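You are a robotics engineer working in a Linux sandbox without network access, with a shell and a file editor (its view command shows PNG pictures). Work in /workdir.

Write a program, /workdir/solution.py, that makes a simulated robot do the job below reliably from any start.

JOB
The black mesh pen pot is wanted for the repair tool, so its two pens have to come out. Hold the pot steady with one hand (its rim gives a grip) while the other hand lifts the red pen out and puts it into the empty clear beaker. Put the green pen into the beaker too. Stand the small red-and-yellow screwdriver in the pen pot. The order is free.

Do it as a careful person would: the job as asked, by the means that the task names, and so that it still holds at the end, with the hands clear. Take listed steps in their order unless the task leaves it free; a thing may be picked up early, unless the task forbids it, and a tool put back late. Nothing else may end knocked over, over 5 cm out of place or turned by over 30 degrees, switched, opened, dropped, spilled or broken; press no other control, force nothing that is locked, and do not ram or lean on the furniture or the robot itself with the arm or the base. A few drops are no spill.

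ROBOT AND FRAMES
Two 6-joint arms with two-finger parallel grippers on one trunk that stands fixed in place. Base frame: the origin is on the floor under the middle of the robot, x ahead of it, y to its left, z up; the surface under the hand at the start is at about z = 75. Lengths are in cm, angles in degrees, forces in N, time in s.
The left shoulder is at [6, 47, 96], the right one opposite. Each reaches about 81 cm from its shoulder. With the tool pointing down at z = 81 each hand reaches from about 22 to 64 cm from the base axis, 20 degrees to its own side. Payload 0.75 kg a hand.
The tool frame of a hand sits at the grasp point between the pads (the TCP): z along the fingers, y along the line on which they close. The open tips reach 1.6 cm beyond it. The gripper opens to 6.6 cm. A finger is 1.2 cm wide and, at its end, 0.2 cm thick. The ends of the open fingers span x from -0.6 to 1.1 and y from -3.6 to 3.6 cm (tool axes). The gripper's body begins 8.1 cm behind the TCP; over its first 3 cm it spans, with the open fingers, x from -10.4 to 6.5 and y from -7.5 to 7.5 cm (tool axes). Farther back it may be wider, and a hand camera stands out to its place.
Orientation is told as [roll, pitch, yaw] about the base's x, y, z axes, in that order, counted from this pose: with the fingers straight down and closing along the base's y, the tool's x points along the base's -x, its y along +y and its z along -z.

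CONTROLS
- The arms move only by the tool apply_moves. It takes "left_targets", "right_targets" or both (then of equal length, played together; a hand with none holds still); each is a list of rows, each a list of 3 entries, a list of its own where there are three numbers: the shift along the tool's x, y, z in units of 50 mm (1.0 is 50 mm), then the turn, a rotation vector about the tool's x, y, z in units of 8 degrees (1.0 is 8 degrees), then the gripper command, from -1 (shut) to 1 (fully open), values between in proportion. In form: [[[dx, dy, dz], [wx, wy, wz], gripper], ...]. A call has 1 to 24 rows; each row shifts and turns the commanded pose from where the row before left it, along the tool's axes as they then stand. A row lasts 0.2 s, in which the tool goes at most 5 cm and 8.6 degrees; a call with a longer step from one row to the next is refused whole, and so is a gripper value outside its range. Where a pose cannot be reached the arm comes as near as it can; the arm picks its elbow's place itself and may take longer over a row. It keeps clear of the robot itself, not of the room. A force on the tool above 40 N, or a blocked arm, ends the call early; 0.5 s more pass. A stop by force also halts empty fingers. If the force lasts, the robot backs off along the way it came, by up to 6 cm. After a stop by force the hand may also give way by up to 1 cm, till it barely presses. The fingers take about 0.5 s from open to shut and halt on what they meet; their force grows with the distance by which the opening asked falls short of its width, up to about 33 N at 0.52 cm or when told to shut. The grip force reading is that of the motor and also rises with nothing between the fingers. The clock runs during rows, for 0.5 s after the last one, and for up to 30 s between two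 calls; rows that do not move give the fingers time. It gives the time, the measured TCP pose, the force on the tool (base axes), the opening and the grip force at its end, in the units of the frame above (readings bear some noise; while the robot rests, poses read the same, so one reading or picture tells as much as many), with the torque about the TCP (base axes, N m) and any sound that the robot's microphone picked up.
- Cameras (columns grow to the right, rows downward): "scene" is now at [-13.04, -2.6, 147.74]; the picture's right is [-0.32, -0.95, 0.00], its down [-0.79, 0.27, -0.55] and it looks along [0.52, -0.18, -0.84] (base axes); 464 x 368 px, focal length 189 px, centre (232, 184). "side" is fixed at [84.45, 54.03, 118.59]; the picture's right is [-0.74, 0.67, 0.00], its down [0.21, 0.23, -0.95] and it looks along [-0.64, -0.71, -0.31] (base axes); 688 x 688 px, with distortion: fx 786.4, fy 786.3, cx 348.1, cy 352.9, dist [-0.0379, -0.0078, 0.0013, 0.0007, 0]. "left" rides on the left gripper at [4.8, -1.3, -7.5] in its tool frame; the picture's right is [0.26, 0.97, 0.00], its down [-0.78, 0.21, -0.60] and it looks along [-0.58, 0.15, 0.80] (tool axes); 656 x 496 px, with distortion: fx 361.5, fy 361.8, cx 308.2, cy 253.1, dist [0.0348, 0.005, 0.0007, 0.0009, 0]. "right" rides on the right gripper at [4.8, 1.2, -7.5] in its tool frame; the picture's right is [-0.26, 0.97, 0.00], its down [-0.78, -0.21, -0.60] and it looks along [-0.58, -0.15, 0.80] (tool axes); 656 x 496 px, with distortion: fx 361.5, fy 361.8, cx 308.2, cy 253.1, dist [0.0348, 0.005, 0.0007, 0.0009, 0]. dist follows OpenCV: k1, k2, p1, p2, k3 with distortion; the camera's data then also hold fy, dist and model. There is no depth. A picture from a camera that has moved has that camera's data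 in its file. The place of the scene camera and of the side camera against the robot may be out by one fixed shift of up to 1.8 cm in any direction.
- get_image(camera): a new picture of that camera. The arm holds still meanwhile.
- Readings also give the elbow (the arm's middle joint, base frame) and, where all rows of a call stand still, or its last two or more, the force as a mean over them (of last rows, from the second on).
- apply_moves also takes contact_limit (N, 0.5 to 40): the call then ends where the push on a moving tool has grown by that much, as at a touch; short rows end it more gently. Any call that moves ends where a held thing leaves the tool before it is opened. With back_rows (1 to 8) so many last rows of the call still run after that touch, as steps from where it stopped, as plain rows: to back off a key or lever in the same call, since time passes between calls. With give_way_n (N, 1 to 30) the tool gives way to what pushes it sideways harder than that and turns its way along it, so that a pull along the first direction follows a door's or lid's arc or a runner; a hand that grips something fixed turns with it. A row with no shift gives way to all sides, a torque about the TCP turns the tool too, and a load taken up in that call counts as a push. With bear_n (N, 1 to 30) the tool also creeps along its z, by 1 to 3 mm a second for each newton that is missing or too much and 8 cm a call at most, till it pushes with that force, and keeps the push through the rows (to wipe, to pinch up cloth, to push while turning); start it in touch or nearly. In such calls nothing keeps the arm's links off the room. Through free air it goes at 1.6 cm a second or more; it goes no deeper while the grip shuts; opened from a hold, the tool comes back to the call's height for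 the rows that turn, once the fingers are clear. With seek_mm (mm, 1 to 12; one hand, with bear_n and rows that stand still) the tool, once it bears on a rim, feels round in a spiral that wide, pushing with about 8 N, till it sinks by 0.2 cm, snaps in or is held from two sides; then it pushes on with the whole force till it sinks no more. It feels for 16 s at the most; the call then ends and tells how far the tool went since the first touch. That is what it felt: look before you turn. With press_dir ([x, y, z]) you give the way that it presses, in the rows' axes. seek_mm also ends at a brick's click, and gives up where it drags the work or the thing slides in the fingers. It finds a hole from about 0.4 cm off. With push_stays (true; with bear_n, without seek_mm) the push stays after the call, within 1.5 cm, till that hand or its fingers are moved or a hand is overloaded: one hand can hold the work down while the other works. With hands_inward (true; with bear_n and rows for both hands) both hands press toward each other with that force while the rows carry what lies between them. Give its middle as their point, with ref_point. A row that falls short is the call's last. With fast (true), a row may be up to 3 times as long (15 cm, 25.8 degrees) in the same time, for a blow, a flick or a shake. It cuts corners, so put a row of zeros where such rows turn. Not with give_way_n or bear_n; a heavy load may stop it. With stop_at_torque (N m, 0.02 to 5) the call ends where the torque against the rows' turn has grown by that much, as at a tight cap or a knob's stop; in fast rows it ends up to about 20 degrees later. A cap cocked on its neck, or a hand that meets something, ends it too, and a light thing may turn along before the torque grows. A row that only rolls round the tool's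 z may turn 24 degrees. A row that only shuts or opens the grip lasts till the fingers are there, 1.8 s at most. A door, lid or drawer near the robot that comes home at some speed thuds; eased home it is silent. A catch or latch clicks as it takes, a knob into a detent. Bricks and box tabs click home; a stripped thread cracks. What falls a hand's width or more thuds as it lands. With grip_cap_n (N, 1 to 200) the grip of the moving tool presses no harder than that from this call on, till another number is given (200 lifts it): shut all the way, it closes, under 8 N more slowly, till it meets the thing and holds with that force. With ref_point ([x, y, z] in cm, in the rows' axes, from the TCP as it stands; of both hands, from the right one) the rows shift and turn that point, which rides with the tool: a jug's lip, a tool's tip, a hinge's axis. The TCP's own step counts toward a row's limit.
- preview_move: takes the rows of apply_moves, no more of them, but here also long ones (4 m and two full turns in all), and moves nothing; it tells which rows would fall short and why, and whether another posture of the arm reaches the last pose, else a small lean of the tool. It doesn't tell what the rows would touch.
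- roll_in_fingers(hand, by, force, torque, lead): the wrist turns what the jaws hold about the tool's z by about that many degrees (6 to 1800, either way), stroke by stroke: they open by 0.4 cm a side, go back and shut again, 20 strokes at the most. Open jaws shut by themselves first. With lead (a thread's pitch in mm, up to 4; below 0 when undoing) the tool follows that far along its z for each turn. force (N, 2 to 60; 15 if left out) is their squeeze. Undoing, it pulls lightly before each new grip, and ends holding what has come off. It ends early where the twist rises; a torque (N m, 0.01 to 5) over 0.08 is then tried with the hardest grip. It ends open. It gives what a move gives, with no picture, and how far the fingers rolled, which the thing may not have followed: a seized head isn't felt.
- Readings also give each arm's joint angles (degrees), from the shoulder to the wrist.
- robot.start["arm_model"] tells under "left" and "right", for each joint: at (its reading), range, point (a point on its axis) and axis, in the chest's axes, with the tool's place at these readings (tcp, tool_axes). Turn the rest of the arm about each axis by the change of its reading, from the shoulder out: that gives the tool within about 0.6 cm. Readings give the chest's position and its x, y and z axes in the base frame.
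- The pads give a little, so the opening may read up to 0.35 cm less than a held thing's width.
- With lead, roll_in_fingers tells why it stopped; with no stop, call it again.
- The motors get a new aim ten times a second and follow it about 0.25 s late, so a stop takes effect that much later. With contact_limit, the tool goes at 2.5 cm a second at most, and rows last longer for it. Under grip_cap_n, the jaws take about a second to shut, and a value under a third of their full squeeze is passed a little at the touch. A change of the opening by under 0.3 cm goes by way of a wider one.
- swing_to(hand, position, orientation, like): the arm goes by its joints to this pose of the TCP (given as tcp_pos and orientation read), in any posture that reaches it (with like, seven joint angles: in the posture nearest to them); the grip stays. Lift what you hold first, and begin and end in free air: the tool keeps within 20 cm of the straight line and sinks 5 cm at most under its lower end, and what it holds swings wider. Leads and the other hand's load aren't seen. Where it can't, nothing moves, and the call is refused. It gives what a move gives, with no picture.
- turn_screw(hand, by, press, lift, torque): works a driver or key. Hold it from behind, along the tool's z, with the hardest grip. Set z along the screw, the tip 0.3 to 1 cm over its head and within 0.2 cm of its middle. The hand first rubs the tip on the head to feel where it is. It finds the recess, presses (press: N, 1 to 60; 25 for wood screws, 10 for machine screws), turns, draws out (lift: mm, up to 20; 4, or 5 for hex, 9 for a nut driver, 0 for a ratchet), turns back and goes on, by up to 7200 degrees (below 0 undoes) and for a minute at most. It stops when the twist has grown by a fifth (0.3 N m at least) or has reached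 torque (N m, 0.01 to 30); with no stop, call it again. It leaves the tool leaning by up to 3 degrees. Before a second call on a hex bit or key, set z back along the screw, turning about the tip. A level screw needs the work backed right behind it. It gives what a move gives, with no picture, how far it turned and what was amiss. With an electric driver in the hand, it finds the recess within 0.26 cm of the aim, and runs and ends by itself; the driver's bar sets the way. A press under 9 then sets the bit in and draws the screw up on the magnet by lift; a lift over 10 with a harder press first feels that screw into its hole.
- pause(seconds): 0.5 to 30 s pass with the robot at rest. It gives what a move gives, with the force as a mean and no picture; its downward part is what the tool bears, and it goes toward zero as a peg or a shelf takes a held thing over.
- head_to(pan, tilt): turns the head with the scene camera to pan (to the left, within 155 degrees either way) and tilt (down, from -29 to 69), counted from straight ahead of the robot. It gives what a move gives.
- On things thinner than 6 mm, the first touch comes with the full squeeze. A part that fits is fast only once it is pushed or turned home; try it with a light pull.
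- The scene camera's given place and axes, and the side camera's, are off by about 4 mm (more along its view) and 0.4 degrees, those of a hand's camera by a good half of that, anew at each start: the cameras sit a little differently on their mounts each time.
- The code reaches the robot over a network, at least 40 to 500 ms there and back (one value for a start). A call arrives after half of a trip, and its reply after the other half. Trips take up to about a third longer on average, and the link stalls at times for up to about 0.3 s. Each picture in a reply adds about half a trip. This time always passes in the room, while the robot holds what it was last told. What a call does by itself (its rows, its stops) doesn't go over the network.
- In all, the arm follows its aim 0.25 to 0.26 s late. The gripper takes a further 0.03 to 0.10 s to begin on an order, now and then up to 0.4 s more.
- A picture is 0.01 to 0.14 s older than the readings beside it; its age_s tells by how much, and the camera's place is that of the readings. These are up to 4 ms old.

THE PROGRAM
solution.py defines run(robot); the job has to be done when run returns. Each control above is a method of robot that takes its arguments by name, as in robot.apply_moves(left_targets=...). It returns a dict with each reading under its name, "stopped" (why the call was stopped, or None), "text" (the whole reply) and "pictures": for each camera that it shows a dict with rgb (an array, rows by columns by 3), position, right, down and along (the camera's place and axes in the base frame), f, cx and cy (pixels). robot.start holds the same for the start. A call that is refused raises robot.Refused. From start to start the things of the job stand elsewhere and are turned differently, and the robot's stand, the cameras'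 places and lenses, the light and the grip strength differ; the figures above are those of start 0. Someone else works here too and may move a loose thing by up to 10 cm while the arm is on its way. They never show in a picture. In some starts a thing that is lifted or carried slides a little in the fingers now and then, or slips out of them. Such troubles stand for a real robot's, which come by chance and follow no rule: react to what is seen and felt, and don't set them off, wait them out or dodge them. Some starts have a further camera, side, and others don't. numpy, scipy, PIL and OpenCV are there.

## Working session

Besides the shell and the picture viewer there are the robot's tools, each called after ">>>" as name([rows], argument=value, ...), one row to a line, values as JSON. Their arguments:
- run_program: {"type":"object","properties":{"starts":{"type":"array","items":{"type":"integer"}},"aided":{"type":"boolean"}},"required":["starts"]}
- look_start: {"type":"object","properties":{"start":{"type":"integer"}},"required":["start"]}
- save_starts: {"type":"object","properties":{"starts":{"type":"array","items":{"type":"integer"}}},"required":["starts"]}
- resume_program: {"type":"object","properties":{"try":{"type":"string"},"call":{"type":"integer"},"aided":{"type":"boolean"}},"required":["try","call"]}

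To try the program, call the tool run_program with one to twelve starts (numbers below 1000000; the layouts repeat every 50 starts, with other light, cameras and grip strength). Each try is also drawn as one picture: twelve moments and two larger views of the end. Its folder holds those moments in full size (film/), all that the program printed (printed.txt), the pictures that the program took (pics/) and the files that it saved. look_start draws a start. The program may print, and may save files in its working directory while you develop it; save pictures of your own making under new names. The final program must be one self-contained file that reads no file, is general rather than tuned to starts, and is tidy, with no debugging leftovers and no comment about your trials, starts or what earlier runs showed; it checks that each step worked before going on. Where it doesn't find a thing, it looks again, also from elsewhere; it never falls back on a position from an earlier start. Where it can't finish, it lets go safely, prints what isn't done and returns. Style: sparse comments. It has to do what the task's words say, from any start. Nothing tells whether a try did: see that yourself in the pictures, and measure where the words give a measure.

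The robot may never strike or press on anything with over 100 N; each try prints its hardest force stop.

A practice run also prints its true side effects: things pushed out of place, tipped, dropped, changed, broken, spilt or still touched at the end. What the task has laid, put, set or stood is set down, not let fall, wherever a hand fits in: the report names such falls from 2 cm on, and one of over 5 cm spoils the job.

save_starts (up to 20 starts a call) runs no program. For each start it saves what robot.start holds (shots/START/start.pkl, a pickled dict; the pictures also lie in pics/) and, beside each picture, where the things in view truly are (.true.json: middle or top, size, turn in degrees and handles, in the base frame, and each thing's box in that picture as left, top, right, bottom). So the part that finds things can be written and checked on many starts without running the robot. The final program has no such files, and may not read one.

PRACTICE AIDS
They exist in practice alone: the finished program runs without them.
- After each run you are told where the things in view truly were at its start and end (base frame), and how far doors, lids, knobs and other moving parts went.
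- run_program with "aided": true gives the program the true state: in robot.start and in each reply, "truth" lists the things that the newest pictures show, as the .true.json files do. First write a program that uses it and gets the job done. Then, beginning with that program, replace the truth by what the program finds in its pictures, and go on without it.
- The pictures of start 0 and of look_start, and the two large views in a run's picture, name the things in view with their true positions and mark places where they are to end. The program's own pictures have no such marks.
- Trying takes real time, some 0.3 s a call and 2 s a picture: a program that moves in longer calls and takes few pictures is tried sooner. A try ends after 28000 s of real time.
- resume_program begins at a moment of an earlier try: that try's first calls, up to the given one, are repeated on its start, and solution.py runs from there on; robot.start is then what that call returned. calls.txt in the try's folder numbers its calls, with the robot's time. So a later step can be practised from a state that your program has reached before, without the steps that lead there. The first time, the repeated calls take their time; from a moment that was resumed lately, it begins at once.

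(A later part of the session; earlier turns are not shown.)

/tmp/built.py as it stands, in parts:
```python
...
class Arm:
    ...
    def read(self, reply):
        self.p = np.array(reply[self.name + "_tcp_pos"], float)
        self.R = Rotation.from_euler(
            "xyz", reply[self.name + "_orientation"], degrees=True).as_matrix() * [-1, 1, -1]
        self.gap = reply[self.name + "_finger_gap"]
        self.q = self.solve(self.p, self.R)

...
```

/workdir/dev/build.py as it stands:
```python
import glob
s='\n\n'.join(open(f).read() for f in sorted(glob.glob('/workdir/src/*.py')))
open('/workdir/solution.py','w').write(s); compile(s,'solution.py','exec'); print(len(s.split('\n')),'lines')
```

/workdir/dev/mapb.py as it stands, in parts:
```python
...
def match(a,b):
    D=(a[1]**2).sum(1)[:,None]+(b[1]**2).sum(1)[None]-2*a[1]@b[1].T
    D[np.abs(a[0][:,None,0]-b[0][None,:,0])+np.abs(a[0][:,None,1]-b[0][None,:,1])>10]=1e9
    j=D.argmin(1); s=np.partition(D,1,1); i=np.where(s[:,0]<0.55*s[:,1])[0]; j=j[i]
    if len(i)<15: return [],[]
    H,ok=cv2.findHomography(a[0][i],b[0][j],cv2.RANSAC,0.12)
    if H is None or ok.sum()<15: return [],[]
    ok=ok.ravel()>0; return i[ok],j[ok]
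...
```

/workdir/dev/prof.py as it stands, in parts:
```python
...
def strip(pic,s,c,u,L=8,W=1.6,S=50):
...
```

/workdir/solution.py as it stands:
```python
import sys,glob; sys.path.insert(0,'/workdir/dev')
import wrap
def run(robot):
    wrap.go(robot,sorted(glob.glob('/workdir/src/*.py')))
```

```bash
cd /workdir; python - <<'E'
import glob,re
for f in sorted(glob.glob('runs/07[12]*/trace.txt')):
    held=None; pend=False; out=[]; red=None
    for l in open(f):
        if re.match(r'\d+ hold_pot',l): pend=True
        m=re.search(r'grip (\w+) (\S+) gap (\S+)',l)
        if m and pend and m[2]=='0': held=m[1]; pend=False
        elif m and m[1]==held and m[2]=='2.6': held=None
        elif m and red==m[1] and m[2]=='1.9': out.append('put:'+('held' if held else 'FREE')); red=None
        m=re.match(r'\d+ pick (\w+) (red|green|screw)',l)
        if m:
            pend=False; red=m[1] if m[2]=='red' else None
            if red: out.append('lift:'+('held' if held else 'FREE'))
    print(f.split('/')[1][9:],*out,end=' | ')
E
echo; awk '$1>=24 && $1<=62' runs/072_start445/trace.txt | grep -vE "pen pot  q" | sed 's/  */ /g' | cut -c1-110 | head -60
```

```text
419 lift:held put:held | 420 lift:held put:held | 421 lift:held put:held | 424 lift:held put:held | 425 lift:held put:held | 426 lift:held put:held | 428 lift:held put:held lift:held put:held | 429 lift:held put:held | 430 | 432 lift:held put:held | 433 lift:held put:held | 435 lift:held put:held | 436 lift:held put:held | 437 lift:held put:held | 438 lift:held put:held | 439 lift:held put:held | 440 lift:held put:held | 441 lift:held put:held | 442 lift:held put:held lift:held put:held | 443 lift:held lift:held put:held | 444 lift:held lift:held put:held | 445 lift:held lift:held lift:held lift:held put:held | 446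 lift:held put:held | 447 lift:held put:held | 
24 glide left [25.29 -6.11 85.7 ] err [-0.13 -0.01 -0.08] F [-4.3, 15.3, 4.3] gap 2.6
25 glide left [25.51 -6.3 84.99] err [-0.13 -0.1 0.08] F [-4.5, 13.9, 4.5] gap 2.6
26 grip left 0 gap 0.47 14.0
26 look_into right pen pot 
28 red pen q 0.75 [23.74 -4.43 75.09] [ 0.53 -0.15 0.84]
28 green pen q 0.58 [24.87 -2.17 75.07] [ 0.46 -0.27 0.85]
28 pick right red pen cost 14.0 s 12.1 pivot -9
29 close_in right cost 14.0 s 12.1 pivot -9 
30 track 2 red pen q 0.21 tool shift [0.15 0.05 0.04]
30 track 1 red pen q 0.17 tool shift [-0. 0.01 -0. ]
30 PRINT Setback: the red pen is not where it was.
30 look_into right pen pot 
33 red pen q 0.01 [28.18 -2.41 75.49] [ 0.18 -0.28 0.94]
33 green pen q 0.06 [28.45 -8.13 75.46] [0.01 0.53 0.85]
35 red pen q 0.74 [23.81 -4.76 75.21] [ 0.54 -0.12 0.83]
35 green pen q 0.73 [25. -2.4 75.13] [ 0.46 -0.25 0.85]
35 pick right red pen cost 13.2 s 12.0 pivot 8
36 close_in right cost 13.2 s 12.0 pivot 8 
37 track 2 red pen q 0.85 tool shift [0.01 0.09 0.06]
37 track 1 red pen q 0.92 tool shift [ 0. -0. -0.01]
38 glide right [32.07 -7.44 90.99] err [ 0.21 -0.01 -0.03] F [13.4, 14.6, -2.5] gap 1.58
39 track 2 red pen q 0.82 tool shift [-0.03 0.02 0.02]
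39 track 1 red pen q 0.92 tool shift [-0.01 -0. -0.01]
40 glide right [32.12 -7.46 91.09] err [ 0.16 -0.06 -0.1 ] F [16.2, 17.9, 0.1] gap 1.58
41 glide right [31.54 -7.4 89.17] err [-0.06 -0.06 0.01] F [4.6, 3.5, 5.3] gap 1.58
42 track 2 red pen q 0.84 tool shift [0.02 0.01 0.02]
42 track 1 red pen q 0.96 tool shift [-0.01 0.01 -0.02]
43 glide right [31.25 -7.42 88.46] err [-0.13 -0.03 -0.02] F [-12.9, -15.0, -0.2] gap 1.58
44 glide right [31.02 -7.38 87.74] err [0.15 0.17 0.22] F [3.9, 1.6, 6.5] gap 1.58
45 glide right [30.79 -7.33 87.02] err [0.15 0.09 0.53] F [5.3, 2.5, 10.9] gap 1.58
45 PRINT Setback: something is in the way of the right hand.
46 glide right [32.12 -7.46 91.09] err [-0.22 -0.25 -0.8 ] F [0.2, 1.3, -8.1] gap 1.58
46 look_into right pen pot 
48 red pen q 0.81 [24.16 -4.88 75.24] [ 0.52 -0.13 0.85]
48 green pen q 0.69 [25.22 -2.72 75.2 ] [ 0.45 -0.24 0.86]
48 pick right red pen cost 11.5 s 12.1 pivot -9
49 close_in right cost 11.5 s 12.1 pivot -9 
50 track 2 red pen q 0.7 tool shift [ 0.01 -0.22 0.19]
50 track 1 red pen q 0.74 tool shift [-0.01 0.01 -0. ]
51 glide right [31.8 -8.51 90.21] err [ 0.2 -0.11 -0. ] F [17.1, 15.7, -3.5] gap 4.59
52 track 2 red pen q 0.69 tool shift [-0.09 0.04 -0. ]
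52 track 1 red pen q 0.82 tool shift [-0. 0. -0.01]
53 glide right [31.93 -8.46 90.21] err [-0.08 -0.12 -0.02] F [-16.2, -16.0, -1.4] gap 4.59
54 grip right 1.6 gap 1.61 0.1
55 glide right [31.65 -8.12 88.26] err [0.16 0.11 0.02] F [3.9, 0.8, 5.1] gap 1.61
56 glide right [31.65 -8.12 88.26] err [-0. -0.02 -0.23] F [17.8, 17.2, -3.2] gap 1.61
57 glide right [31.65 -8.12 88.26] err [ 0.03 -0. 0. ] F [0.8, 0.4, -7.8] gap 1.61
58 glide right [31.57 -7.99 87.53] err [0.12 0.03 0.21] F [2.9, 1.6, 5.2] gap 1.61
59 glide right [31.45 -7.86 86.8 ] err [ 0.05 -0. 0.35] F [6.9, 3.2, 9.0] gap 1.58
60 glide right [31.34 -7.72 86.07] err [ 0.23 -0.02 1. ] F [-5.2, -10.1, 15.1] gap 1.58
60 PRINT Setback: something is in the way of the right hand.
61 glide right [31.93 -8.46 90.21] err [-0.29 -0.04 -1.31] F [7.6, 9.9, -6.5] gap 1.61
61 look_into right pen pot 
```

```bash
cd /workdir; python dev/build.py; awk 'length>100' solution.py; python - <<'E'
import ast,collections,re
s=open('solution.py').read(); t=ast.parse(s)
used=collections.Counter()
for n in ast.walk(t):
    if isinstance(n,ast.Name) and isinstance(n.ctx,ast.Load): used[n.id]+=1
    if isinstance(n,ast.Attribute) and isinstance(n.ctx,ast.Load): used[n.attr]+=1
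defs={n.name for n in ast.walk(t) if isinstance(n,(ast.FunctionDef,ast.ClassDef))}|{n.id for n in ast.walk(t) if isinstance(n,ast.Name) and isinstance(n.ctx,ast.Store)}|{n.attr for n in ast.walk(t) if isinstance(n,ast.Attribute) and isinstance(n.ctx,ast.Store)}
print('unused',[d for d in defs if not used[d]])
print([l.strip() for l in s.split('\n') if re.search(r'\bopen\(|truth|imwrite|imread|pickle|print\(',l)])
E
grep -n "#" solution.py | grep -v -- "-----" | cut -c1-125; cp solution.py dev/final_e.py
```

```text
1642 lines
unused ['_', '__getitem__']
['print(f"Setback: {trouble}.")', 'print(f"Not done: the {rod.name} is not in the {self.goals[rod].name}.")', 'print("Done: both pens are in the beaker and the screwdriver stands in the pen pot.")']
19:# Tall things stand along the back of the bench and in its far left corner.
103:# Spheres (x, y, z, radius) in the tool frame: camera housing, hand camera, wrist and rail.
115:# How far friction lets each joint trail its command, and what each cm of outreach adds.
235:        # The waist bears no weight and makes up most of its lag by itself.
253:            # Near full stretch, the joints' friction reads as a large force.
274:        # In the first stage, joints that reverse take up their play.
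315:# Edges of one finger in the tool frame, y counted from its pad at the tip.
804:# The fingertips meet the table when they seem this far above a lying rod's underside.
805:# The screwdriver seems lower still at the pivots at which the camera looks straight down on it.
808:# By the pivot in degrees: a cost for how badly the hand's camera sees a held rod and its goal.
1007:        # The last two points are where the hand needs room to take the rod by its head.
1052:                # A finger that comes down along a neighbour just wedges it aside.
1060:        # At these pivots the rod shows only between the fingers, which have to open for a look.
1128:# Where the hand cameras are aimed in a search of the bench.
1267:                    # A faint fit that leans as before, or a clear one that does not, barely counts.
1302:# By the fingers' gap: how far from its foot a pen is held that has slid onto its point.
1304:# The screwdriver lies among small parts on a loose sheet, which the fingertips keep clear of.
1354:        # The shoulder moves in jerks; one that carries the hand too low is taken back.
1413:        # Shut fingers may still hold a pen by its point.
1463:            # A second pen in the fingers may hide behind the first; the other hand sees both.
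1536:            # Little of the vessel shows from here, so a second doubt is left to the closer look.
```

>>> run_program(starts=[410,411,412,413,414,415,416,417,418,422])

```text
start 410: the program ran to its end; ended at 337 s after 164 calls; force stops 0; side effects: none; picture: runs/073_start410/film.png
truly, at the start (base frame, cm): pen pot middle [26.5, -4.2, 79.9], turned 63.0 degrees; pen middle [27.6, -3.9, 81.4], turned 64.0 degrees; beaker top [25.7, 11.6, 75.4], turned 15.0 degrees; pen middle [25.9, -3.1, 81.4], turned 60.0 degrees; red screwdriver middle [58.1, -12.2, 75.7], turned -151.0 degrees; pen pot top [26.5, -4.2, 75.4], turned 63.0 degrees; lab beaker middle [25.5, 11.6, 79.7], turned 15.0 degrees; pair of tweezers middle [48.2, -19.9, 75.5], turned -134.0 degrees; tweezer leg middle [47.8, -21.1, 75.5], turned to -0.0 degrees (shut 0.0, open 4.0); thumb stick middle [47.6, -2.0, 78.2], turned to -0.0 degrees (shut 0.0, open 20.0); swivel cap middle [52.9, -15.1, 75.8], turned to -0.0 degrees (shut 0.0, open 360.0); inner frame middle [54.3, -19.3, 75.7], turned -123.0 degrees; thumb stick middle [53.7, 1.1, 78.3], turned to -0.0 degrees (shut 0.0, open 20.0); ribbon loop middle [52.1, -5.3, 78.1], turned to -0.0 degrees (shut 0.0, open 50.0); ribbon cable middle [50.4, -4.3, 77.7], turned to 0.1 degrees (shut 0.0, open 50.0); flex contact pad middle [54.6, -7.6, 78.3], turned to 1.5 degrees (shut 0.0, open 50.0)
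truly, at the end (base frame, cm): pen pot middle [26.4, -3.7, 79.9], turned 66.0 degrees; pen middle [26.5, 10.1, 82.0], turned -59.0 degrees; beaker top [25.7, 11.6, 75.4], turned 15.0 degrees; pen middle [26.5, 11.9, 81.5], turned -2.0 degrees; red screwdriver middle [26.4, -2.9, 80.2], turned 122.0 degrees; pen pot top [26.4, -3.7, 75.4], turned 66.0 degrees; cordless soldering iron middle [47.8, 41.7, 76.2], turned -90.0 degrees; soldering tray middle [51.5, 41.0, 75.7], turned -90.0 degrees; tweezer leg middle [47.8, -21.1, 75.5], turned to -0.0 degrees (shut 0.0, open 4.0); pair of tweezers middle [48.2, -19.9, 75.5], turned -134.0 degrees; green circuit board middle [54.2, 36.0, 75.6], turned -90.0 degrees; lab beaker middle [25.5, 11.6, 79.7], turned 15.0 degrees; inner frame middle [54.3, -19.3, 75.7], turned -123.0 degrees; red circuit board middle [46.5, -57.0, 75.3], turned -90.0 degrees
truly, parts that move: tweezer leg turns from 0 (shut) to 4 (open) degrees: -0 at the start, -0 to -0 on the way, -0 at the end; thumb stick turns from 0 (shut) to 20 (open) degrees: -0 at the start, -0 to -0 on the way, -0 at the end; swivel cap turns from 0 (shut) to 360 (open) degrees: -0 at the start, -0.2 to 0.5 on the way, 0.5 at the end; thumb stick turns from 0 (shut) to 20 (open) degrees: -0 at the start, -0 to -0 on the way, -0 at the end; ribbon loop turns from 0 (shut) to 50 (open) degrees: -0 at the start, -0 to -0 on the way, -0 at the end; ribbon cable turns from 0 (shut) to 50 (open) degrees: 0.1 at the start, 0.1 to 0.1 on the way, 0.1 at the end; flex contact pad turns from 0 (shut) to 50 (open) degrees: 1.5 at the start, 1.5 to 1.5 on the way, 1.5 at the end; flex tail turns from 0 (shut) to 50 (open) degrees: -0 at the start, -0 to -0 on the way, -0 at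 the end
Setback: something is in the way of the left hand.
Done: both pens are in the beaker and the screwdriver stands in the pen pot.

start 411: the program ran to its end; ended at 1115 s after 558 calls; force stops 0; side effects: none; picture: runs/073_start411/film.png
truly, at the start (base frame, cm): pen pot middle [25.4, 3.3, 79.9], turned 118.0 degrees; pen middle [25.8, 4.3, 81.4], turned 118.0 degrees; beaker top [32.3, 24.1, 75.4], turned 70.0 degrees; pen middle [24.2, 3.4, 81.4], turned 115.0 degrees; red screwdriver middle [53.1, -7.2, 75.7], turned -151.0 degrees; pen pot top [25.4, 3.3, 75.4], turned 118.0 degrees; thumb stick middle [42.6, 3.0, 78.2], turned to -0.0 degrees (shut 0.0, open 20.0); ribbon cable middle [45.4, 0.7, 77.7], turned to 0.1 degrees (shut 0.0, open 50.0); ribbon loop middle [47.1, -0.3, 78.1], turned to -0.0 degrees (shut 0.0, open 50.0); flex contact pad middle [49.6, -2.7, 78.3], turned to 1.5 degrees (shut 0.0, open 50.0); worn battery pack middle [41.8, 0.6, 75.3], turned -34.0 degrees; pair of tweezers middle [43.2, -14.9, 75.5], turned -134.0 degrees; tweezer leg middle [42.8, -16.1, 75.5], turned to -0.0 degrees (shut 0.0, open 4.0); swivel cap middle [47.9, -10.1, 75.8], turned to -0.0 degrees (shut 0.0, open 360.0); thumb stick middle [48.7, 6.1, 78.3], turned to -0.0 degrees (shut 0.0, open 20.0); lab beaker middle [32.2, 23.9, 79.7], turned 70.0 degrees
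truly, at the end (base frame, cm): pen pot middle [25.9, 3.2, 79.9], turned 106.0 degrees; pen middle [29.5, 22.3, 82.0], turned -140.0 degrees; beaker top [30.7, 23.3, 75.4], turned 67.0 degrees; pen middle [35.5, 25.0, 81.7], turned -169.0 degrees; red screwdriver middle [26.7, 3.0, 79.9], turned 121.0 degrees; pen pot top [25.9, 3.2, 75.4], turned 106.0 degrees; lab beaker middle [30.6, 23.1, 79.7], turned 67.0 degrees; cordless soldering iron middle [42.8, 46.7, 76.2], turned -90.0 degrees; green circuit board middle [49.2, 41.0, 75.6], turned -90.0 degrees; soldering tray middle [46.5, 46.0, 75.7], turned -90.0 degrees; red circuit board middle [41.5, -52.0, 75.3], turned -90.0 degrees; swivel cap middle [25.0, 5.8, 84.8], turned to 1.6 degrees (shut 0.0, open 360.0); tweezer leg middle [42.8, -16.1, 75.5], turned to -0.0 degrees (shut 0.0, open 4.0); pair of tweezers middle [43.2, -14.9, 75.5], turned -134.0 degrees; test key middle [58.7, -42.4, 76.8], slid to -0.0 (shut 0.0, open 0.2); blue circuit board middle [58.5, 44.0, 75.3], turned -90.0 degrees
truly, parts that move: thumb stick turns from 0 (shut) to 20 (open) degrees: -0 at the start, -0 to -0 on the way, -0 at the end; ribbon cable turns from 0 (shut) to 50 (open) degrees: 0.1 at the start, 0.1 to 0.1 on the way, 0.1 at the end; ribbon loop turns from 0 (shut) to 50 (open) degrees: -0 at the start, -0 to -0 on the way, -0 at the end; flex contact pad turns from 0 (shut) to 50 (open) degrees: 1.5 at the start, 1.5 to 1.5 on the way, 1.5 at the end; tweezer leg turns from 0 (shut) to 4 (open) degrees: -0 at the start, -0 to -0 on the way, -0 at the end; swivel cap turns from 0 (shut) to 360 (open) degrees: -0 at the start, -0 to 1.6 on the way, 1.6 at the end; thumb stick turns from 0 (shut) to 20 (open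) degrees: -0 at the start, -0 to -0 on the way, -0 at the end; flex tail turns from 0 (shut) to 50 (open) degrees: -0 at the start, -0 to -0 on the way, -0 at the end
Setback: the green pen is not where it was.
Setback: the green pen is not where it was.
Setback: the green pen is not where it was.
Setback: the green pen is not where it was.
Setback: the green pen was not found.
Setback: the green pen was not found.
Setback: the green pen was not found.
Setback: the green pen was not found.
Setback: the green pen was not found.
Setback: the green pen was not found.
Not done: the green pen is not in the beaker.

start 412: the program ran to its end; ended at 379 s after 173 calls; force stops 0; side effects: none; picture: runs/073_start412/film.png
truly, at the start (base frame, cm): pen pot middle [27.0, -9.1, 79.9], turned 134.0 degrees; pen middle [27.1, -8.0, 81.4], turned 135.0 degrees; beaker top [31.7, 8.0, 75.4], turned -55.0 degrees; pen middle [25.8, -9.3, 81.4], turned 131.0 degrees; red screwdriver middle [53.1, -12.2, 75.7], turned -151.0 degrees; pen pot top [27.0, -9.1, 75.4], turned 134.0 degrees; lab beaker middle [31.6, 8.1, 79.7], turned -55.0 degrees; thumb stick middle [42.6, -2.0, 78.2], turned to -0.0 degrees (shut 0.0, open 20.0); pair of tweezers middle [43.2, -19.9, 75.5], turned -134.0 degrees; tweezer leg middle [42.8, -21.1, 75.5], turned to -0.0 degrees (shut 0.0, open 4.0); thumb stick middle [48.7, 1.1, 78.3], turned to -0.0 degrees (shut 0.0, open 20.0); ribbon cable middle [45.4, -4.3, 77.7], turned to 0.1 degrees (shut 0.0, open 50.0); worn battery pack middle [41.8, -4.4, 75.3], turned -34.0 degrees; opened gamepad middle [46.6, -1.7, 76.6], turned -90.0 degrees; ribbon loop middle [47.1, -5.3, 78.1], turned to -0.0 degrees (shut 0.0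, open 50.0); inner frame middle [49.3, -19.3, 75.7], turned -123.0 degrees
truly, at the end (base frame, cm): pen pot middle [26.6, -8.9, 79.9], turned 137.0 degrees; pen middle [31.4, 9.6, 81.6], turned 150.0 degrees; beaker top [31.7, 8.0, 75.4], turned -55.0 degrees; pen middle [29.9, 7.5, 82.2], turned -173.0 degrees; red screwdriver middle [26.7, -8.9, 80.1], turned -175.0 degrees; pen pot top [26.6, -8.9, 75.4], turned 137.0 degrees; iron's power key middle [42.8, 41.6, 77.2], slid to -0.0 (shut 0.0, open 0.2); cordless soldering iron middle [42.8, 41.7, 76.2], turned -90.0 degrees; soldering tray middle [46.5, 41.0, 75.7], turned -90.0 degrees; green circuit board middle [49.2, 36.0, 75.6], turned -90.0 degrees; tweezer leg middle [42.8, -21.1, 75.5], turned to -0.0 degrees (shut 0.0, open 4.0); pair of tweezers middle [43.2, -19.9, 75.5], turned -134.0 degrees; swivel cap middle [23.8, -9.2, 85.2], turned to -0.4 degrees (shut 0.0, open 360.0); inner frame middle [49.3, -19.3, 75.7], turned -123.0 degrees; test key middle [58.7, -47.4, 76.8], slid to -0.0 (shut 0.0, open 0.2); red circuit board middle [41.5, -57.0, 75.3], turned -90.0 degrees
truly, parts that move: thumb stick turns from 0 (shut) to 20 (open) degrees: -0 at the start, -0 to -0 on the way, -0 at the end; tweezer leg turns from 0 (shut) to 4 (open) degrees: -0 at the start, -0 to -0 on the way, -0 at the end; thumb stick turns from 0 (shut) to 20 (open) degrees: -0 at the start, -0 to -0 on the way, -0 at the end; ribbon cable turns from 0 (shut) to 50 (open) degrees: 0.1 at the start, 0.1 to 0.1 on the way, 0.1 at the end; ribbon loop turns from 0 (shut) to 50 (open) degrees: -0 at the start, -0 to -0 on the way, -0 at the end; flex tail turns from 0 (shut) to 50 (open) degrees: -0 at the start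, -0 to -0 on the way, -0 at the end; flex contact pad turns from 0 (shut) to 50 (open) degrees: 1.5 at the start, 1.5 to 1.5 on the way, 1.5 at the end; iron's power key slides from 0 (shut) to 2 (open) mm: -0 at the start, -0 to -0 on the way, -0 at the end
Setback: the pen pot is not under the hand.
Done: both pens are in the beaker and the screwdriver stands in the pen pot.

start 413: the program ran to its end; ended at 338 s after 164 calls; force stops 0; side effects: none; picture: runs/073_start413/film.png
truly, at the start (base frame, cm): pen pot middle [29.8, 5.8, 79.9], turned -91.0 degrees; pen middle [28.9, 5.1, 81.4], turned -90.0 degrees; beaker top [30.7, 16.2, 75.4], turned -76.0 degrees; pen middle [30.8, 5.1, 81.4], turned -94.0 degrees; red screwdriver middle [53.1, -12.2, 75.7], turned -151.0 degrees; pen pot top [29.8, 5.8, 75.4], turned -91.0 degrees; thumb stick middle [42.6, -2.0, 78.2], turned to -0.0 degrees (shut 0.0, open 20.0); ribbon cable middle [45.4, -4.3, 77.7], turned to 0.1 degrees (shut 0.0, open 50.0); ribbon loop middle [47.1, -5.3, 78.1], turned to -0.0 degrees (shut 0.0, open 50.0); worn battery pack middle [41.8, -4.4, 75.3], turned -34.0 degrees; flex contact pad middle [49.6, -7.6, 78.3], turned to 1.5 degrees (shut 0.0, open 50.0); thumb stick middle [48.7, 1.1, 78.3], turned to -0.0 degrees (shut 0.0, open 20.0); opened gamepad middle [46.6, -1.6, 76.6], turned -90.0 degrees; flex tail middle [52.3, -2.4, 78.4], turned to -0.0 degrees (shut 0.0, open 50.0); key board middle [50.6, -4.1, 77.2], turned -90.0 degrees; flex cable middle [52.7, -4.8, 78.1], turned to -0.0 degrees (shut 0.0, open 50.0)
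truly, at the end (base frame, cm): pen pot middle [30.0, 5.8, 79.9], turned -83.0 degrees; pen middle [30.2, 15.3, 81.5], turned -149.0 degrees; beaker top [30.7, 16.2, 75.4], turned -76.0 degrees; pen middle [29.1, 16.1, 81.9], turned -134.0 degrees; red screwdriver middle [30.4, 5.3, 79.9], turned 128.0 degrees; pen pot top [30.0, 5.8, 75.4], turned -83.0 degrees; iron's power key middle [42.8, 41.6, 77.2], slid to -0.0 (shut 0.0, open 0.2); cordless soldering iron middle [42.8, 41.7, 76.2], turned -90.0 degrees; soldering tray middle [46.5, 41.0, 75.7], turned -90.0 degrees; green circuit board middle [49.2, 36.0, 75.6], turned -90.0 degrees; lab beaker middle [30.7, 16.4, 79.7], turned -76.0 degrees; tweezer leg middle [42.8, -21.1, 75.5], turned to -0.0 degrees (shut 0.0, open 4.0); pair of tweezers middle [43.2, -19.9, 75.5], turned -134.0 degrees; swivel cap middle [28.3, 8.0, 84.7], turned to 0.3 degrees (shut 0.0, open 360.0); inner frame middle [49.3, -19.3, 75.7], turned -123.0 degrees; test key middle [58.7, -47.4, 76.8], slid to -0.0 (shut 0.0, open 0.2)
truly, parts that move: thumb stick turns from 0 (shut) to 20 (open) degrees: -0 at the start, -0 to -0 on the way, -0 at the end; ribbon cable turns from 0 (shut) to 50 (open) degrees: 0.1 at the start, 0.1 to 0.1 on the way, 0.1 at the end; ribbon loop turns from 0 (shut) to 50 (open) degrees: -0 at the start, -0 to -0 on the way, -0 at the end; flex contact pad turns from 0 (shut) to 50 (open) degrees: 1.5 at the start, 1.5 to 1.5 on the way, 1.5 at the end; thumb stick turns from 0 (shut) to 20 (open) degrees: -0 at the start, -0 to -0 on the way, -0 at the end; flex tail turns from 0 (shut) to 50 (open) degrees: -0 at the start, -0 to -0 on the way, -0 at the end; flex cable turns from 0 (shut) to 50 (open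) degrees: -0 at the start, -0 to -0 on the way, -0 at the end; tweezer leg turns from 0 (shut) to 4 (open) degrees: -0 at the start, -0 to -0 on the way, -0 at the end
Done: both pens are in the beaker and the screwdriver stands in the pen pot.

start 414: the program ran to its end; ended at 362 s after 187 calls; force stops 0; side effects: none; picture: runs/073_start414/film.png
truly, at the start (base frame, cm): pen pot middle [27.4, -17.4, 79.9], turned -29.0 degrees; pen middle [27.6, -18.5, 81.4], turned -29.0 degrees; beaker top [29.7, 10.1, 75.4], turned -119.0 degrees; pen middle [28.5, -16.9, 81.4], turned -32.0 degrees; red screwdriver middle [58.1, -17.2, 75.7], turned -151.0 degrees; lab beaker middle [29.8, 10.2, 79.7], turned -119.0 degrees; thumb stick middle [47.6, -7.0, 78.2], turned to -0.0 degrees (shut 0.0, open 20.0); worn battery pack middle [46.8, -9.4, 75.3], turned -34.0 degrees; ribbon cable middle [50.4, -9.3, 77.7], turned to 0.1 degrees (shut 0.0, open 50.0); pair of tweezers middle [48.2, -24.9, 75.5], turned -134.0 degrees; tweezer leg middle [47.8, -26.1, 75.5], turned to -0.0 degrees (shut 0.0, open 4.0); thumb stick middle [53.7, -3.9, 78.3], turned to -0.0 degrees (shut 0.0, open 20.0); opened gamepad middle [51.6, -6.7, 76.6], turned -90.0 degrees; ribbon loop middle [52.1, -10.3, 78.1], turned to -0.0 degrees (shut 0.0, open 50.0); inner frame middle [54.3, -24.3, 75.7], turned -123.0 degrees; flex contact pad middle [54.6, -12.7, 78.3], turned to 1.5 degrees (shut 0.0, open 50.0)
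truly, at the end (base frame, cm): pen pot middle [27.5, -17.9, 79.9], turned -33.0 degrees; pen middle [30.2, 8.3, 82.1], turned -65.0 degrees; beaker top [29.7, 10.1, 75.4], turned -119.0 degrees; pen middle [31.2, 9.0, 82.0], turned -73.0 degrees; red screwdriver middle [28.2, -18.0, 79.9], turned 132.0 degrees; swivel cap middle [26.0, -15.5, 84.8], turned to -1.2 degrees (shut 0.0, open 360.0); iron's power key middle [47.8, 36.6, 77.2], slid to -0.0 (shut 0.0, open 0.2); cordless soldering iron middle [47.8, 36.7, 76.2], turned -90.0 degrees; pair of tweezers middle [48.2, -24.9, 75.5], turned -134.0 degrees; tweezer leg middle [47.8, -26.1, 75.5], turned to -0.0 degrees (shut 0.0, open 4.0); soldering tray middle [51.5, 36.0, 75.7], turned -90.0 degrees; green circuit board middle [54.2, 31.0, 75.6], turned -90.0 degrees; inner frame middle [54.3, -24.3, 75.7], turned -123.0 degrees; kitchen scale tare button middle [47.4, 56.5, 76.9], slid to -0.0 (shut 0.0, open 0.2); lab beaker middle [29.8, 10.3, 79.7], turned -119.0 degrees; flex contact pad middle [54.6, -12.7, 78.3], turned to 1.5 degrees (shut 0.0, open 50.0)
truly, parts that move: thumb stick turns from 0 (shut) to 20 (open) degrees: -0 at the start, -0 to -0 on the way, -0 at the end; ribbon cable turns from 0 (shut) to 50 (open) degrees: 0.1 at the start, 0.1 to 0.1 on the way, 0.1 at the end; tweezer leg turns from 0 (shut) to 4 (open) degrees: -0 at the start, -0 to -0 on the way, -0 at the end; thumb stick turns from 0 (shut) to 20 (open) degrees: -0 at the start, -0 to -0 on the way, -0 at the end; ribbon loop turns from 0 (shut) to 50 (open) degrees: -0 at the start, -0 to -0 on the way, -0 at the end; flex contact pad turns from 0 (shut) to 50 (open) degrees: 1.5 at the start, 1.5 to 1.5 on the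 way, 1.5 at the end; flex tail turns from 0 (shut) to 50 (open) degrees: -0 at the start, -0 to -0 on the way, -0 at the end; swivel cap turns from 0 (shut) to 360 (open) degrees: -0 at the start, -1.2 to 0.7 on the way, -1.2 at the end
Setback: the green pen is not where it was.
Setback: the right arm stopped: stopped in row 17 (right hand): the held thing left the tool; the commanded pose is now the measured one.
Setback: the screwdriver is not in the fingers.
Done: both pens are in the beaker and the screwdriver stands in the pen pot.

start 415: the program ran to its end; ended at 314 s after 152 calls; force stops 0; side effects: none; picture: runs/073_start415/film.png
truly, at the start (base frame, cm): pen pot middle [25.2, 2.3, 79.9], turned -105.0 degrees; pen middle [24.2, 1.8, 81.4], turned -105.0 degrees; beaker top [38.5, 9.7, 75.4], turned 124.0 degrees; pen middle [26.0, 1.4, 81.4], turned -108.0 degrees; red screwdriver middle [58.1, -12.2, 75.7], turned -151.0 degrees; pen pot top [25.2, 2.3, 75.4], turned -105.0 degrees; lab beaker middle [38.6, 9.6, 79.7], turned 124.0 degrees; thumb stick middle [47.6, -2.0, 78.2], turned to -0.0 degrees (shut 0.0, open 20.0); ribbon cable middle [50.4, -4.3, 77.7], turned to 0.1 degrees (shut 0.0, open 50.0); ribbon loop middle [52.1, -5.3, 78.1], turned to -0.0 degrees (shut 0.0, open 50.0); worn battery pack middle [46.8, -4.4, 75.3], turned -34.0 degrees; pair of tweezers middle [48.2, -19.9, 75.5], turned -134.0 degrees; tweezer leg middle [47.8, -21.1, 75.5], turned to -0.0 degrees (shut 0.0, open 4.0); flex contact pad middle [54.6, -7.6, 78.3], turned to 1.5 degrees (shut 0.0, open 50.0); thumb stick middle [53.7, 1.1, 78.3], turned to -0.0 degrees (shut 0.0, open 20.0); swivel cap middle [52.9, -15.1,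 75.8], turned to -0.0 degrees (shut 0.0, open 360.0)
truly, at the end (base frame, cm): pen pot middle [25.3, 1.9, 79.9], turned -106.0 degrees; pen middle [38.8, 7.9, 82.0], turned -81.0 degrees; beaker top [38.5, 9.7, 75.4], turned 124.0 degrees; pen middle [38.0, 9.2, 81.6], turned -117.0 degrees; red screwdriver middle [25.2, 2.7, 80.2], turned 109.0 degrees; pen pot top [25.3, 1.9, 75.4], turned -106.0 degrees; iron's power key middle [47.8, 41.6, 77.2], slid to -0.0 (shut 0.0, open 0.2); cordless soldering iron middle [47.8, 41.7, 76.2], turned -90.0 degrees; soldering tray middle [51.5, 41.0, 75.7], turned -90.0 degrees; tweezer leg middle [47.8, -21.1, 75.5], turned to -0.0 degrees (shut 0.0, open 4.0); pair of tweezers middle [48.2, -19.9, 75.5], turned -134.0 degrees; green circuit board middle [54.2, 36.0, 75.6], turned -90.0 degrees; lab beaker middle [38.6, 9.5, 79.7], turned 124.0 degrees; swivel cap middle [24.4, 5.2, 85.5], turned to 0.3 degrees (shut 0.0, open 360.0); inner frame middle [54.3, -19.3, 75.7], turned -123.0 degrees; red circuit board middle [46.5, -57.0, 75.3], turned -90.0 degrees
truly, parts that move: thumb stick turns from 0 (shut) to 20 (open) degrees: -0 at the start, -0 to -0 on the way, -0 at the end; ribbon cable turns from 0 (shut) to 50 (open) degrees: 0.1 at the start, 0.1 to 0.1 on the way, 0.1 at the end; ribbon loop turns from 0 (shut) to 50 (open) degrees: -0 at the start, -0 to -0 on the way, -0 at the end; tweezer leg turns from 0 (shut) to 4 (open) degrees: -0 at the start, -0 to -0 on the way, -0 at the end; flex contact pad turns from 0 (shut) to 50 (open) degrees: 1.5 at the start, 1.5 to 1.5 on the way, 1.5 at the end; thumb stick turns from 0 (shut) to 20 (open) degrees: -0 at the start, -0 to -0 on the way, -0 at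 the end; swivel cap turns from 0 (shut) to 360 (open) degrees: -0 at the start, -0.5 to 0.3 on the way, 0.3 at the end; iron's power key slides from 0 (shut) to 2 (open) mm: -0 at the start, -0 to -0 on the way, -0 at the end
Done: both pens are in the beaker and the screwdriver stands in the pen pot.

start 416: the program ran to its end; ended at 407 s after 221 calls; force stops 0; side effects: none; picture: runs/073_start416/film.png
truly, at the start (base frame, cm): pen pot middle [25.8, -10.8, 79.9], turned 157.0 degrees; pen middle [25.5, -9.7, 81.4], turned 157.0 degrees; beaker top [23.9, 21.6, 75.4], turned -7.0 degrees; pen middle [24.8, -11.4, 81.4], turned 154.0 degrees; red screwdriver middle [53.1, -12.2, 75.7], turned -151.0 degrees; pen pot top [25.8, -10.8, 75.4], turned 157.0 degrees; tweezer leg middle [42.8, -21.1, 75.5], turned to -0.0 degrees (shut 0.0, open 4.0); pair of tweezers middle [43.2, -19.9, 75.5], turned -134.0 degrees; inner frame middle [49.3, -19.3, 75.7], turned -123.0 degrees; swivel cap middle [47.9, -15.1, 75.8], turned to -0.0 degrees (shut 0.0, open 360.0); thumb stick middle [42.6, -2.0, 78.2], turned to -0.0 degrees (shut 0.0, open 20.0); lab beaker middle [23.7, 21.6, 79.7], turned -7.0 degrees; flex contact pad middle [49.6, -7.7, 78.3], turned to 1.5 degrees (shut 0.0, open 50.0); ribbon cable middle [45.4, -4.3, 77.7], turned to 0.1 degrees (shut 0.0, open 50.0); small button middle [57.2, -17.3, 75.3], turned -90.0 degrees; thumb stick middle [48.7, 1.1, 78.3], turned to -0.0 degrees (shut 0.0, open 20.0)
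truly, at the end (base frame, cm): pen pot middle [27.9, -6.0, 79.9], turned 156.0 degrees; pen middle [24.1, 20.8, 81.6], turned -103.0 degrees; beaker top [23.9, 21.6, 75.4], turned -7.0 degrees; pen middle [24.7, 22.5, 81.7], turned -8.0 degrees; red screwdriver middle [28.1, -5.2, 80.2], turned 111.0 degrees; pen pot top [27.9, -6.0, 75.4], turned 156.0 degrees; cordless soldering iron middle [42.8, 41.7, 76.2], turned -90.0 degrees; soldering tray middle [46.5, 41.0, 75.7], turned -90.0 degrees; green circuit board middle [49.2, 36.0, 75.6], turned -90.0 degrees; lab beaker middle [23.7, 21.6, 79.7], turned -7.0 degrees; tweezer leg middle [43.0, -21.3, 75.5], turned to -0.0 degrees (shut 0.0, open 4.0); pair of tweezers middle [43.3, -20.1, 75.5], turned -131.0 degrees; inner frame middle [49.3, -19.5, 75.7], turned -118.0 degrees; blue circuit board middle [58.5, 39.0, 75.3], turned -90.0 degrees; test key middle [58.7, -47.4, 76.8], slid to -0.0 (shut 0.0, open 0.2); swivel cap middle [27.2, -2.7, 85.6], turned to 2.2 degrees (shut 0.0, open 360.0)
truly, parts that move: tweezer leg turns from 0 (shut) to 4 (open) degrees: -0 at the start, -0 to -0 on the way, -0 at the end; swivel cap turns from 0 (shut) to 360 (open) degrees: -0 at the start, -0 to 4.1 on the way, 2.2 at the end; thumb stick turns from 0 (shut) to 20 (open) degrees: -0 at the start, -0 to -0 on the way, -0 at the end; flex contact pad turns from 0 (shut) to 50 (open) degrees: 1.5 at the start, 1.5 to 1.5 on the way, 1.5 at the end; ribbon cable turns from 0 (shut) to 50 (open) degrees: 0.1 at the start, 0.1 to 0.1 on the way, 0.1 at the end; thumb stick turns from 0 (shut) to 20 (open) degrees: -0 at the start, -0 to -0 on the way, -0 at the end; ribbon loop turns from 0 (shut) to 50 (open) degrees: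 -0 at the start, -0 to -0 on the way, -0 at the end; flex tail turns from 0 (shut) to 50 (open) degrees: -0 at the start, -0 to -0 on the way, -0 at the end
Setback: something is in the way of the left hand.
Setback: the right arm stopped: stopped in row 8 (right hand): the held thing left the tool; the commanded pose is now the measured one.
Setback: the screwdriver is not in the fingers.
Done: both pens are in the beaker and the screwdriver stands in the pen pot.

start 417: the program ran to its end; ended at 349 s after 157 calls; force stops 0; side effects: none; picture: runs/073_start417/film.png
truly, at the start (base frame, cm): pen pot middle [27.3, -14.7, 79.9], turned -160.0 degrees; pen middle [26.3, -14.2, 81.4], turned -160.0 degrees; beaker top [28.0, -2.5, 75.4], turned 37.0 degrees; pen middle [27.0, -15.9, 81.4], turned -163.0 degrees; red screwdriver middle [53.1, -17.2, 75.7], turned -151.0 degrees; pen pot top [27.3, -14.7, 75.4], turned -160.0 degrees; kitchen scale tare button middle [42.4, 56.5, 76.9], slid to -0.0 (shut 0.0, open 0.2); iron's power key middle [42.8, 36.6, 77.2], slid to -0.0 (shut 0.0, open 0.2); cordless soldering iron middle [42.8, 36.7, 76.2], turned -90.0 degrees; soldering tray middle [46.5, 36.0, 75.7], turned -90.0 degrees; pair of tweezers middle [43.2, -24.9, 75.5], turned -134.0 degrees; tweezer leg middle [42.8, -26.1, 75.5], turned to -0.0 degrees (shut 0.0, open 4.0); kitchen scale middle [51.0, 62.0, 75.9], turned -90.0 degrees; solder reel middle [57.9, 42.2, 76.2], turned -130.0 degrees; green circuit board middle [49.2, 31.0, 75.6], turned -90.0 degrees; cure key middle [67.0, 42.8, 81.6], slid to -0.0 (shut 0.0, open 0.2)
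truly, at the end (base frame, cm): pen pot middle [27.2, -14.7, 79.9], turned -161.0 degrees; pen middle [27.4, -1.9, 81.6], turned 169.0 degrees; beaker top [28.0, -2.5, 75.4], turned 37.0 degrees; pen middle [27.4, -4.1, 81.7], turned -170.0 degrees; red screwdriver middle [27.5, -15.2, 79.9], turned 135.0 degrees; pen pot top [27.2, -14.7, 75.4], turned -161.0 degrees; iron's power key middle [42.8, 36.6, 77.2], slid to -0.0 (shut 0.0, open 0.2); swivel cap middle [25.2, -12.8, 84.7], turned to -0.3 degrees (shut 0.0, open 360.0); cordless soldering iron middle [42.8, 36.7, 76.2], turned -90.0 degrees; tweezer leg middle [42.8, -26.1, 75.5], turned to -0.0 degrees (shut 0.0, open 4.0); pair of tweezers middle [43.2, -24.9, 75.5], turned -134.0 degrees; soldering tray middle [46.5, 36.0, 75.7], turned -90.0 degrees; inner frame middle [49.3, -24.3, 75.7], turned -123.0 degrees; green circuit board middle [49.2, 31.0, 75.6], turned -90.0 degrees; flex contact pad middle [49.6, -12.7, 78.3], turned to 1.5 degrees (shut 0.0, open 50.0); kitchen scale tare button middle [42.4, 56.5, 76.9], slid to -0.0 (shut 0.0, open 0.2)
truly, parts that move: kitchen scale tare button slides from 0 (shut) to 2 (open) mm: -0 at the start, -0 to -0 on the way, -0 at the end; iron's power key slides from 0 (shut) to 2 (open) mm: -0 at the start, -0 to -0 on the way, -0 at the end; tweezer leg turns from 0 (shut) to 4 (open) degrees: -0 at the start, -0 to -0 on the way, -0 at the end; cure key slides from 0 (shut) to 2 (open) mm: -0 at the start, -0 to -0 on the way, -0 at the end; swivel cap turns from 0 (shut) to 360 (open) degrees: -0 at the start, -1.1 to -0 on the way, -0.3 at the end; thumb stick turns from 0 (shut) to 20 (open) degrees: -0 at the start, -0 to -0 on the way, -0 at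 the end; ribbon cable turns from 0 (shut) to 50 (open) degrees: 0.1 at the start, 0.1 to 0.1 on the way, 0.1 at the end; ribbon loop turns from 0 (shut) to 50 (open) degrees: -0 at the start, -0 to -0 on the way, -0 at the end
Done: both pens are in the beaker and the screwdriver stands in the pen pot.

start 418: the program ran to its end; ended at 318 s after 152 calls; force stops 0; side effects: none; picture: runs/073_start418/film.png
truly, at the start (base frame, cm): pen pot middle [27.0, -9.0, 79.9], turned -170.0 degrees; pen middle [26.1, -8.3, 81.4], turned -169.0 degrees; beaker top [32.6, 19.0, 75.4], turned 176.0 degrees; pen middle [26.5, -10.1, 81.4], turned -173.0 degrees; red screwdriver middle [53.1, -7.2, 75.7], turned -151.0 degrees; pen pot top [27.0, -9.0, 75.4], turned -170.0 degrees; lab beaker middle [32.8, 19.0, 79.7], turned 176.0 degrees; thumb stick middle [42.6, 3.0, 78.2], turned to -0.0 degrees (shut 0.0, open 20.0); ribbon cable middle [45.4, 0.7, 77.7], turned to 0.1 degrees (shut 0.0, open 50.0); worn battery pack middle [41.8, 0.6, 75.3], turned -34.0 degrees; thumb stick middle [48.7, 6.1, 78.3], turned to -0.0 degrees (shut 0.0, open 20.0); ribbon loop middle [47.1, -0.3, 78.1], turned to -0.0 degrees (shut 0.0, open 50.0); opened gamepad middle [46.6, 3.3, 76.6], turned -90.0 degrees; pair of tweezers middle [43.2, -14.9, 75.5], turned -134.0 degrees; tweezer leg middle [42.8, -16.1, 75.5], turned to -0.0 degrees (shut 0.0, open 4.0); flex contact pad middle [49.6, -2.7, 78.3], turned to 1.5 degrees (shut 0.0, open 50.0)
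truly, at the end (base frame, cm): pen pot middle [27.0, -8.7, 79.9], turned -171.0 degrees; pen middle [31.4, 17.4, 82.1], turned -110.0 degrees; beaker top [32.6, 19.0, 75.4], turned 176.0 degrees; pen middle [32.9, 18.2, 81.5], turned -65.0 degrees; red screwdriver middle [27.0, -9.3, 79.9], turned 119.0 degrees; pen pot top [27.0, -8.7, 75.4], turned -171.0 degrees; iron's power key middle [42.8, 46.6, 77.2], slid to -0.0 (shut 0.0, open 0.2); lab beaker middle [32.8, 19.0, 79.7], turned 176.0 degrees; cordless soldering iron middle [42.8, 46.7, 76.2], turned -90.0 degrees; green circuit board middle [49.2, 41.0, 75.6], turned -90.0 degrees; soldering tray middle [46.5, 46.0, 75.7], turned -90.0 degrees; red circuit board middle [41.5, -52.0, 75.3], turned -90.0 degrees; test key middle [58.7, -42.4, 76.8], slid to -0.0 (shut 0.0, open 0.2); tweezer leg middle [42.8, -16.1, 75.5], turned to -0.0 degrees (shut 0.0, open 4.0); pair of tweezers middle [43.2, -14.9, 75.5], turned -134.0 degrees; swivel cap middle [25.4, -6.4, 84.8], turned to -1.2 degrees (shut 0.0, open 360.0)
truly, parts that move: thumb stick turns from 0 (shut) to 20 (open) degrees: -0 at the start, -0 to -0 on the way, -0 at the end; ribbon cable turns from 0 (shut) to 50 (open) degrees: 0.1 at the start, 0.1 to 0.1 on the way, 0.1 at the end; thumb stick turns from 0 (shut) to 20 (open) degrees: -0 at the start, -0 to -0 on the way, -0 at the end; ribbon loop turns from 0 (shut) to 50 (open) degrees: -0 at the start, -0 to -0 on the way, -0 at the end; tweezer leg turns from 0 (shut) to 4 (open) degrees: -0 at the start, -0 to -0 on the way, -0 at the end; flex contact pad turns from 0 (shut) to 50 (open) degrees: 1.5 at the start, 1.5 to 1.5 on the way, 1.5 at the end; flex tail turns from 0 (shut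) to 50 (open) degrees: -0 at the start, -0 to -0 on the way, -0 at the end; iron's power key slides from 0 (shut) to 2 (open) mm: -0 at the start, -0 to -0 on the way, -0 at the end
Done: both pens are in the beaker and the screwdriver stands in the pen pot.

start 422: the program ran to its end; ended at 350 s after 157 calls; force stops 0; side effects: none; picture: runs/073_start422/film.png
truly, at the start (base frame, cm): pen pot middle [35.3, -3.3, 79.9], turned -65.0 degrees; pen middle [34.8, -4.3, 81.4], turned -64.0 degrees; beaker top [35.1, 24.6, 75.4], turned -8.0 degrees; pen middle [36.5, -3.5, 81.4], turned -68.0 degrees; red screwdriver middle [58.1, -12.2, 75.7], turned -151.0 degrees; pen pot top [35.3, -3.3, 75.4], turned -65.0 degrees; lab beaker middle [34.9, 24.6, 79.7], turned -8.0 degrees; pair of tweezers middle [48.2, -19.9, 75.5], turned -134.0 degrees; tweezer leg middle [47.8, -21.1, 75.5], turned to -0.0 degrees (shut 0.0, open 4.0); thumb stick middle [47.6, -2.0, 78.2], turned to -0.0 degrees (shut 0.0, open 20.0); ribbon cable middle [50.4, -4.3, 77.7], turned to 0.1 degrees (shut 0.0, open 50.0); worn battery pack middle [46.8, -4.4, 75.3], turned -34.0 degrees; ribbon loop middle [52.1, -5.3, 78.1], turned to -0.0 degrees (shut 0.0, open 50.0); swivel cap middle [52.9, -15.1, 75.8], turned to -0.0 degrees (shut 0.0, open 360.0); flex contact pad middle [54.6, -7.7, 78.3], turned to 1.5 degrees (shut 0.0, open 50.0); inner frame middle [54.3, -19.3, 75.7], turned -123.0 degrees
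truly, at the end (base frame, cm): pen pot middle [35.2, -2.9, 79.9], turned -65.0 degrees; pen middle [33.5, 23.7, 82.0], turned -131.0 degrees; beaker top [35.1, 24.6, 75.4], turned -8.0 degrees; pen middle [36.3, 23.2, 82.1], turned -23.0 degrees; red screwdriver middle [35.7, -3.3, 79.8], turned 123.0 degrees; lab beaker middle [34.9, 24.6, 79.7], turned -8.0 degrees; iron's power key middle [47.8, 41.6, 77.2], slid to -0.0 (shut 0.0, open 0.2); cordless soldering iron middle [47.8, 41.7, 76.2], turned -90.0 degrees; soldering tray middle [51.5, 41.0, 75.7], turned -90.0 degrees; tweezer leg middle [47.8, -21.1, 75.5], turned to -0.0 degrees (shut 0.0, open 4.0); pair of tweezers middle [48.2, -19.9, 75.5], turned -134.0 degrees; green circuit board middle [54.2, 36.0, 75.6], turned -90.0 degrees; inner frame middle [54.3, -19.3, 75.7], turned -123.0 degrees; red circuit board middle [46.5, -57.0, 75.3], turned -90.0 degrees; swivel cap middle [33.9, -0.5, 84.8], turned to 0.7 degrees (shut 0.0, open 360.0)
truly, parts that move: tweezer leg turns from 0 (shut) to 4 (open) degrees: -0 at the start, -0 to -0 on the way, -0 at the end; thumb stick turns from 0 (shut) to 20 (open) degrees: -0 at the start, -0 to -0 on the way, -0 at the end; ribbon cable turns from 0 (shut) to 50 (open) degrees: 0.1 at the start, 0.1 to 0.1 on the way, 0.1 at the end; ribbon loop turns from 0 (shut) to 50 (open) degrees: -0 at the start, -0 to -0 on the way, -0 at the end; swivel cap turns from 0 (shut) to 360 (open) degrees: -0 at the start, -1.4 to 0.7 on the way, 0.7 at the end; flex contact pad turns from 0 (shut) to 50 (open) degrees: 1.5 at the start, 1.5 to 1.5 on the way, 1.5 at the end; thumb stick turns from 0 (shut) to 20 (open) degrees: -0 at the start, -0 to -0 on the way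, -0 at the end; thumb stick turns from 0 (shut) to 20 (open) degrees: -0 at the start, -0 to -0 on the way, -0 at the end
Done: both pens are in the beaker and the screwdriver stands in the pen pot.
```

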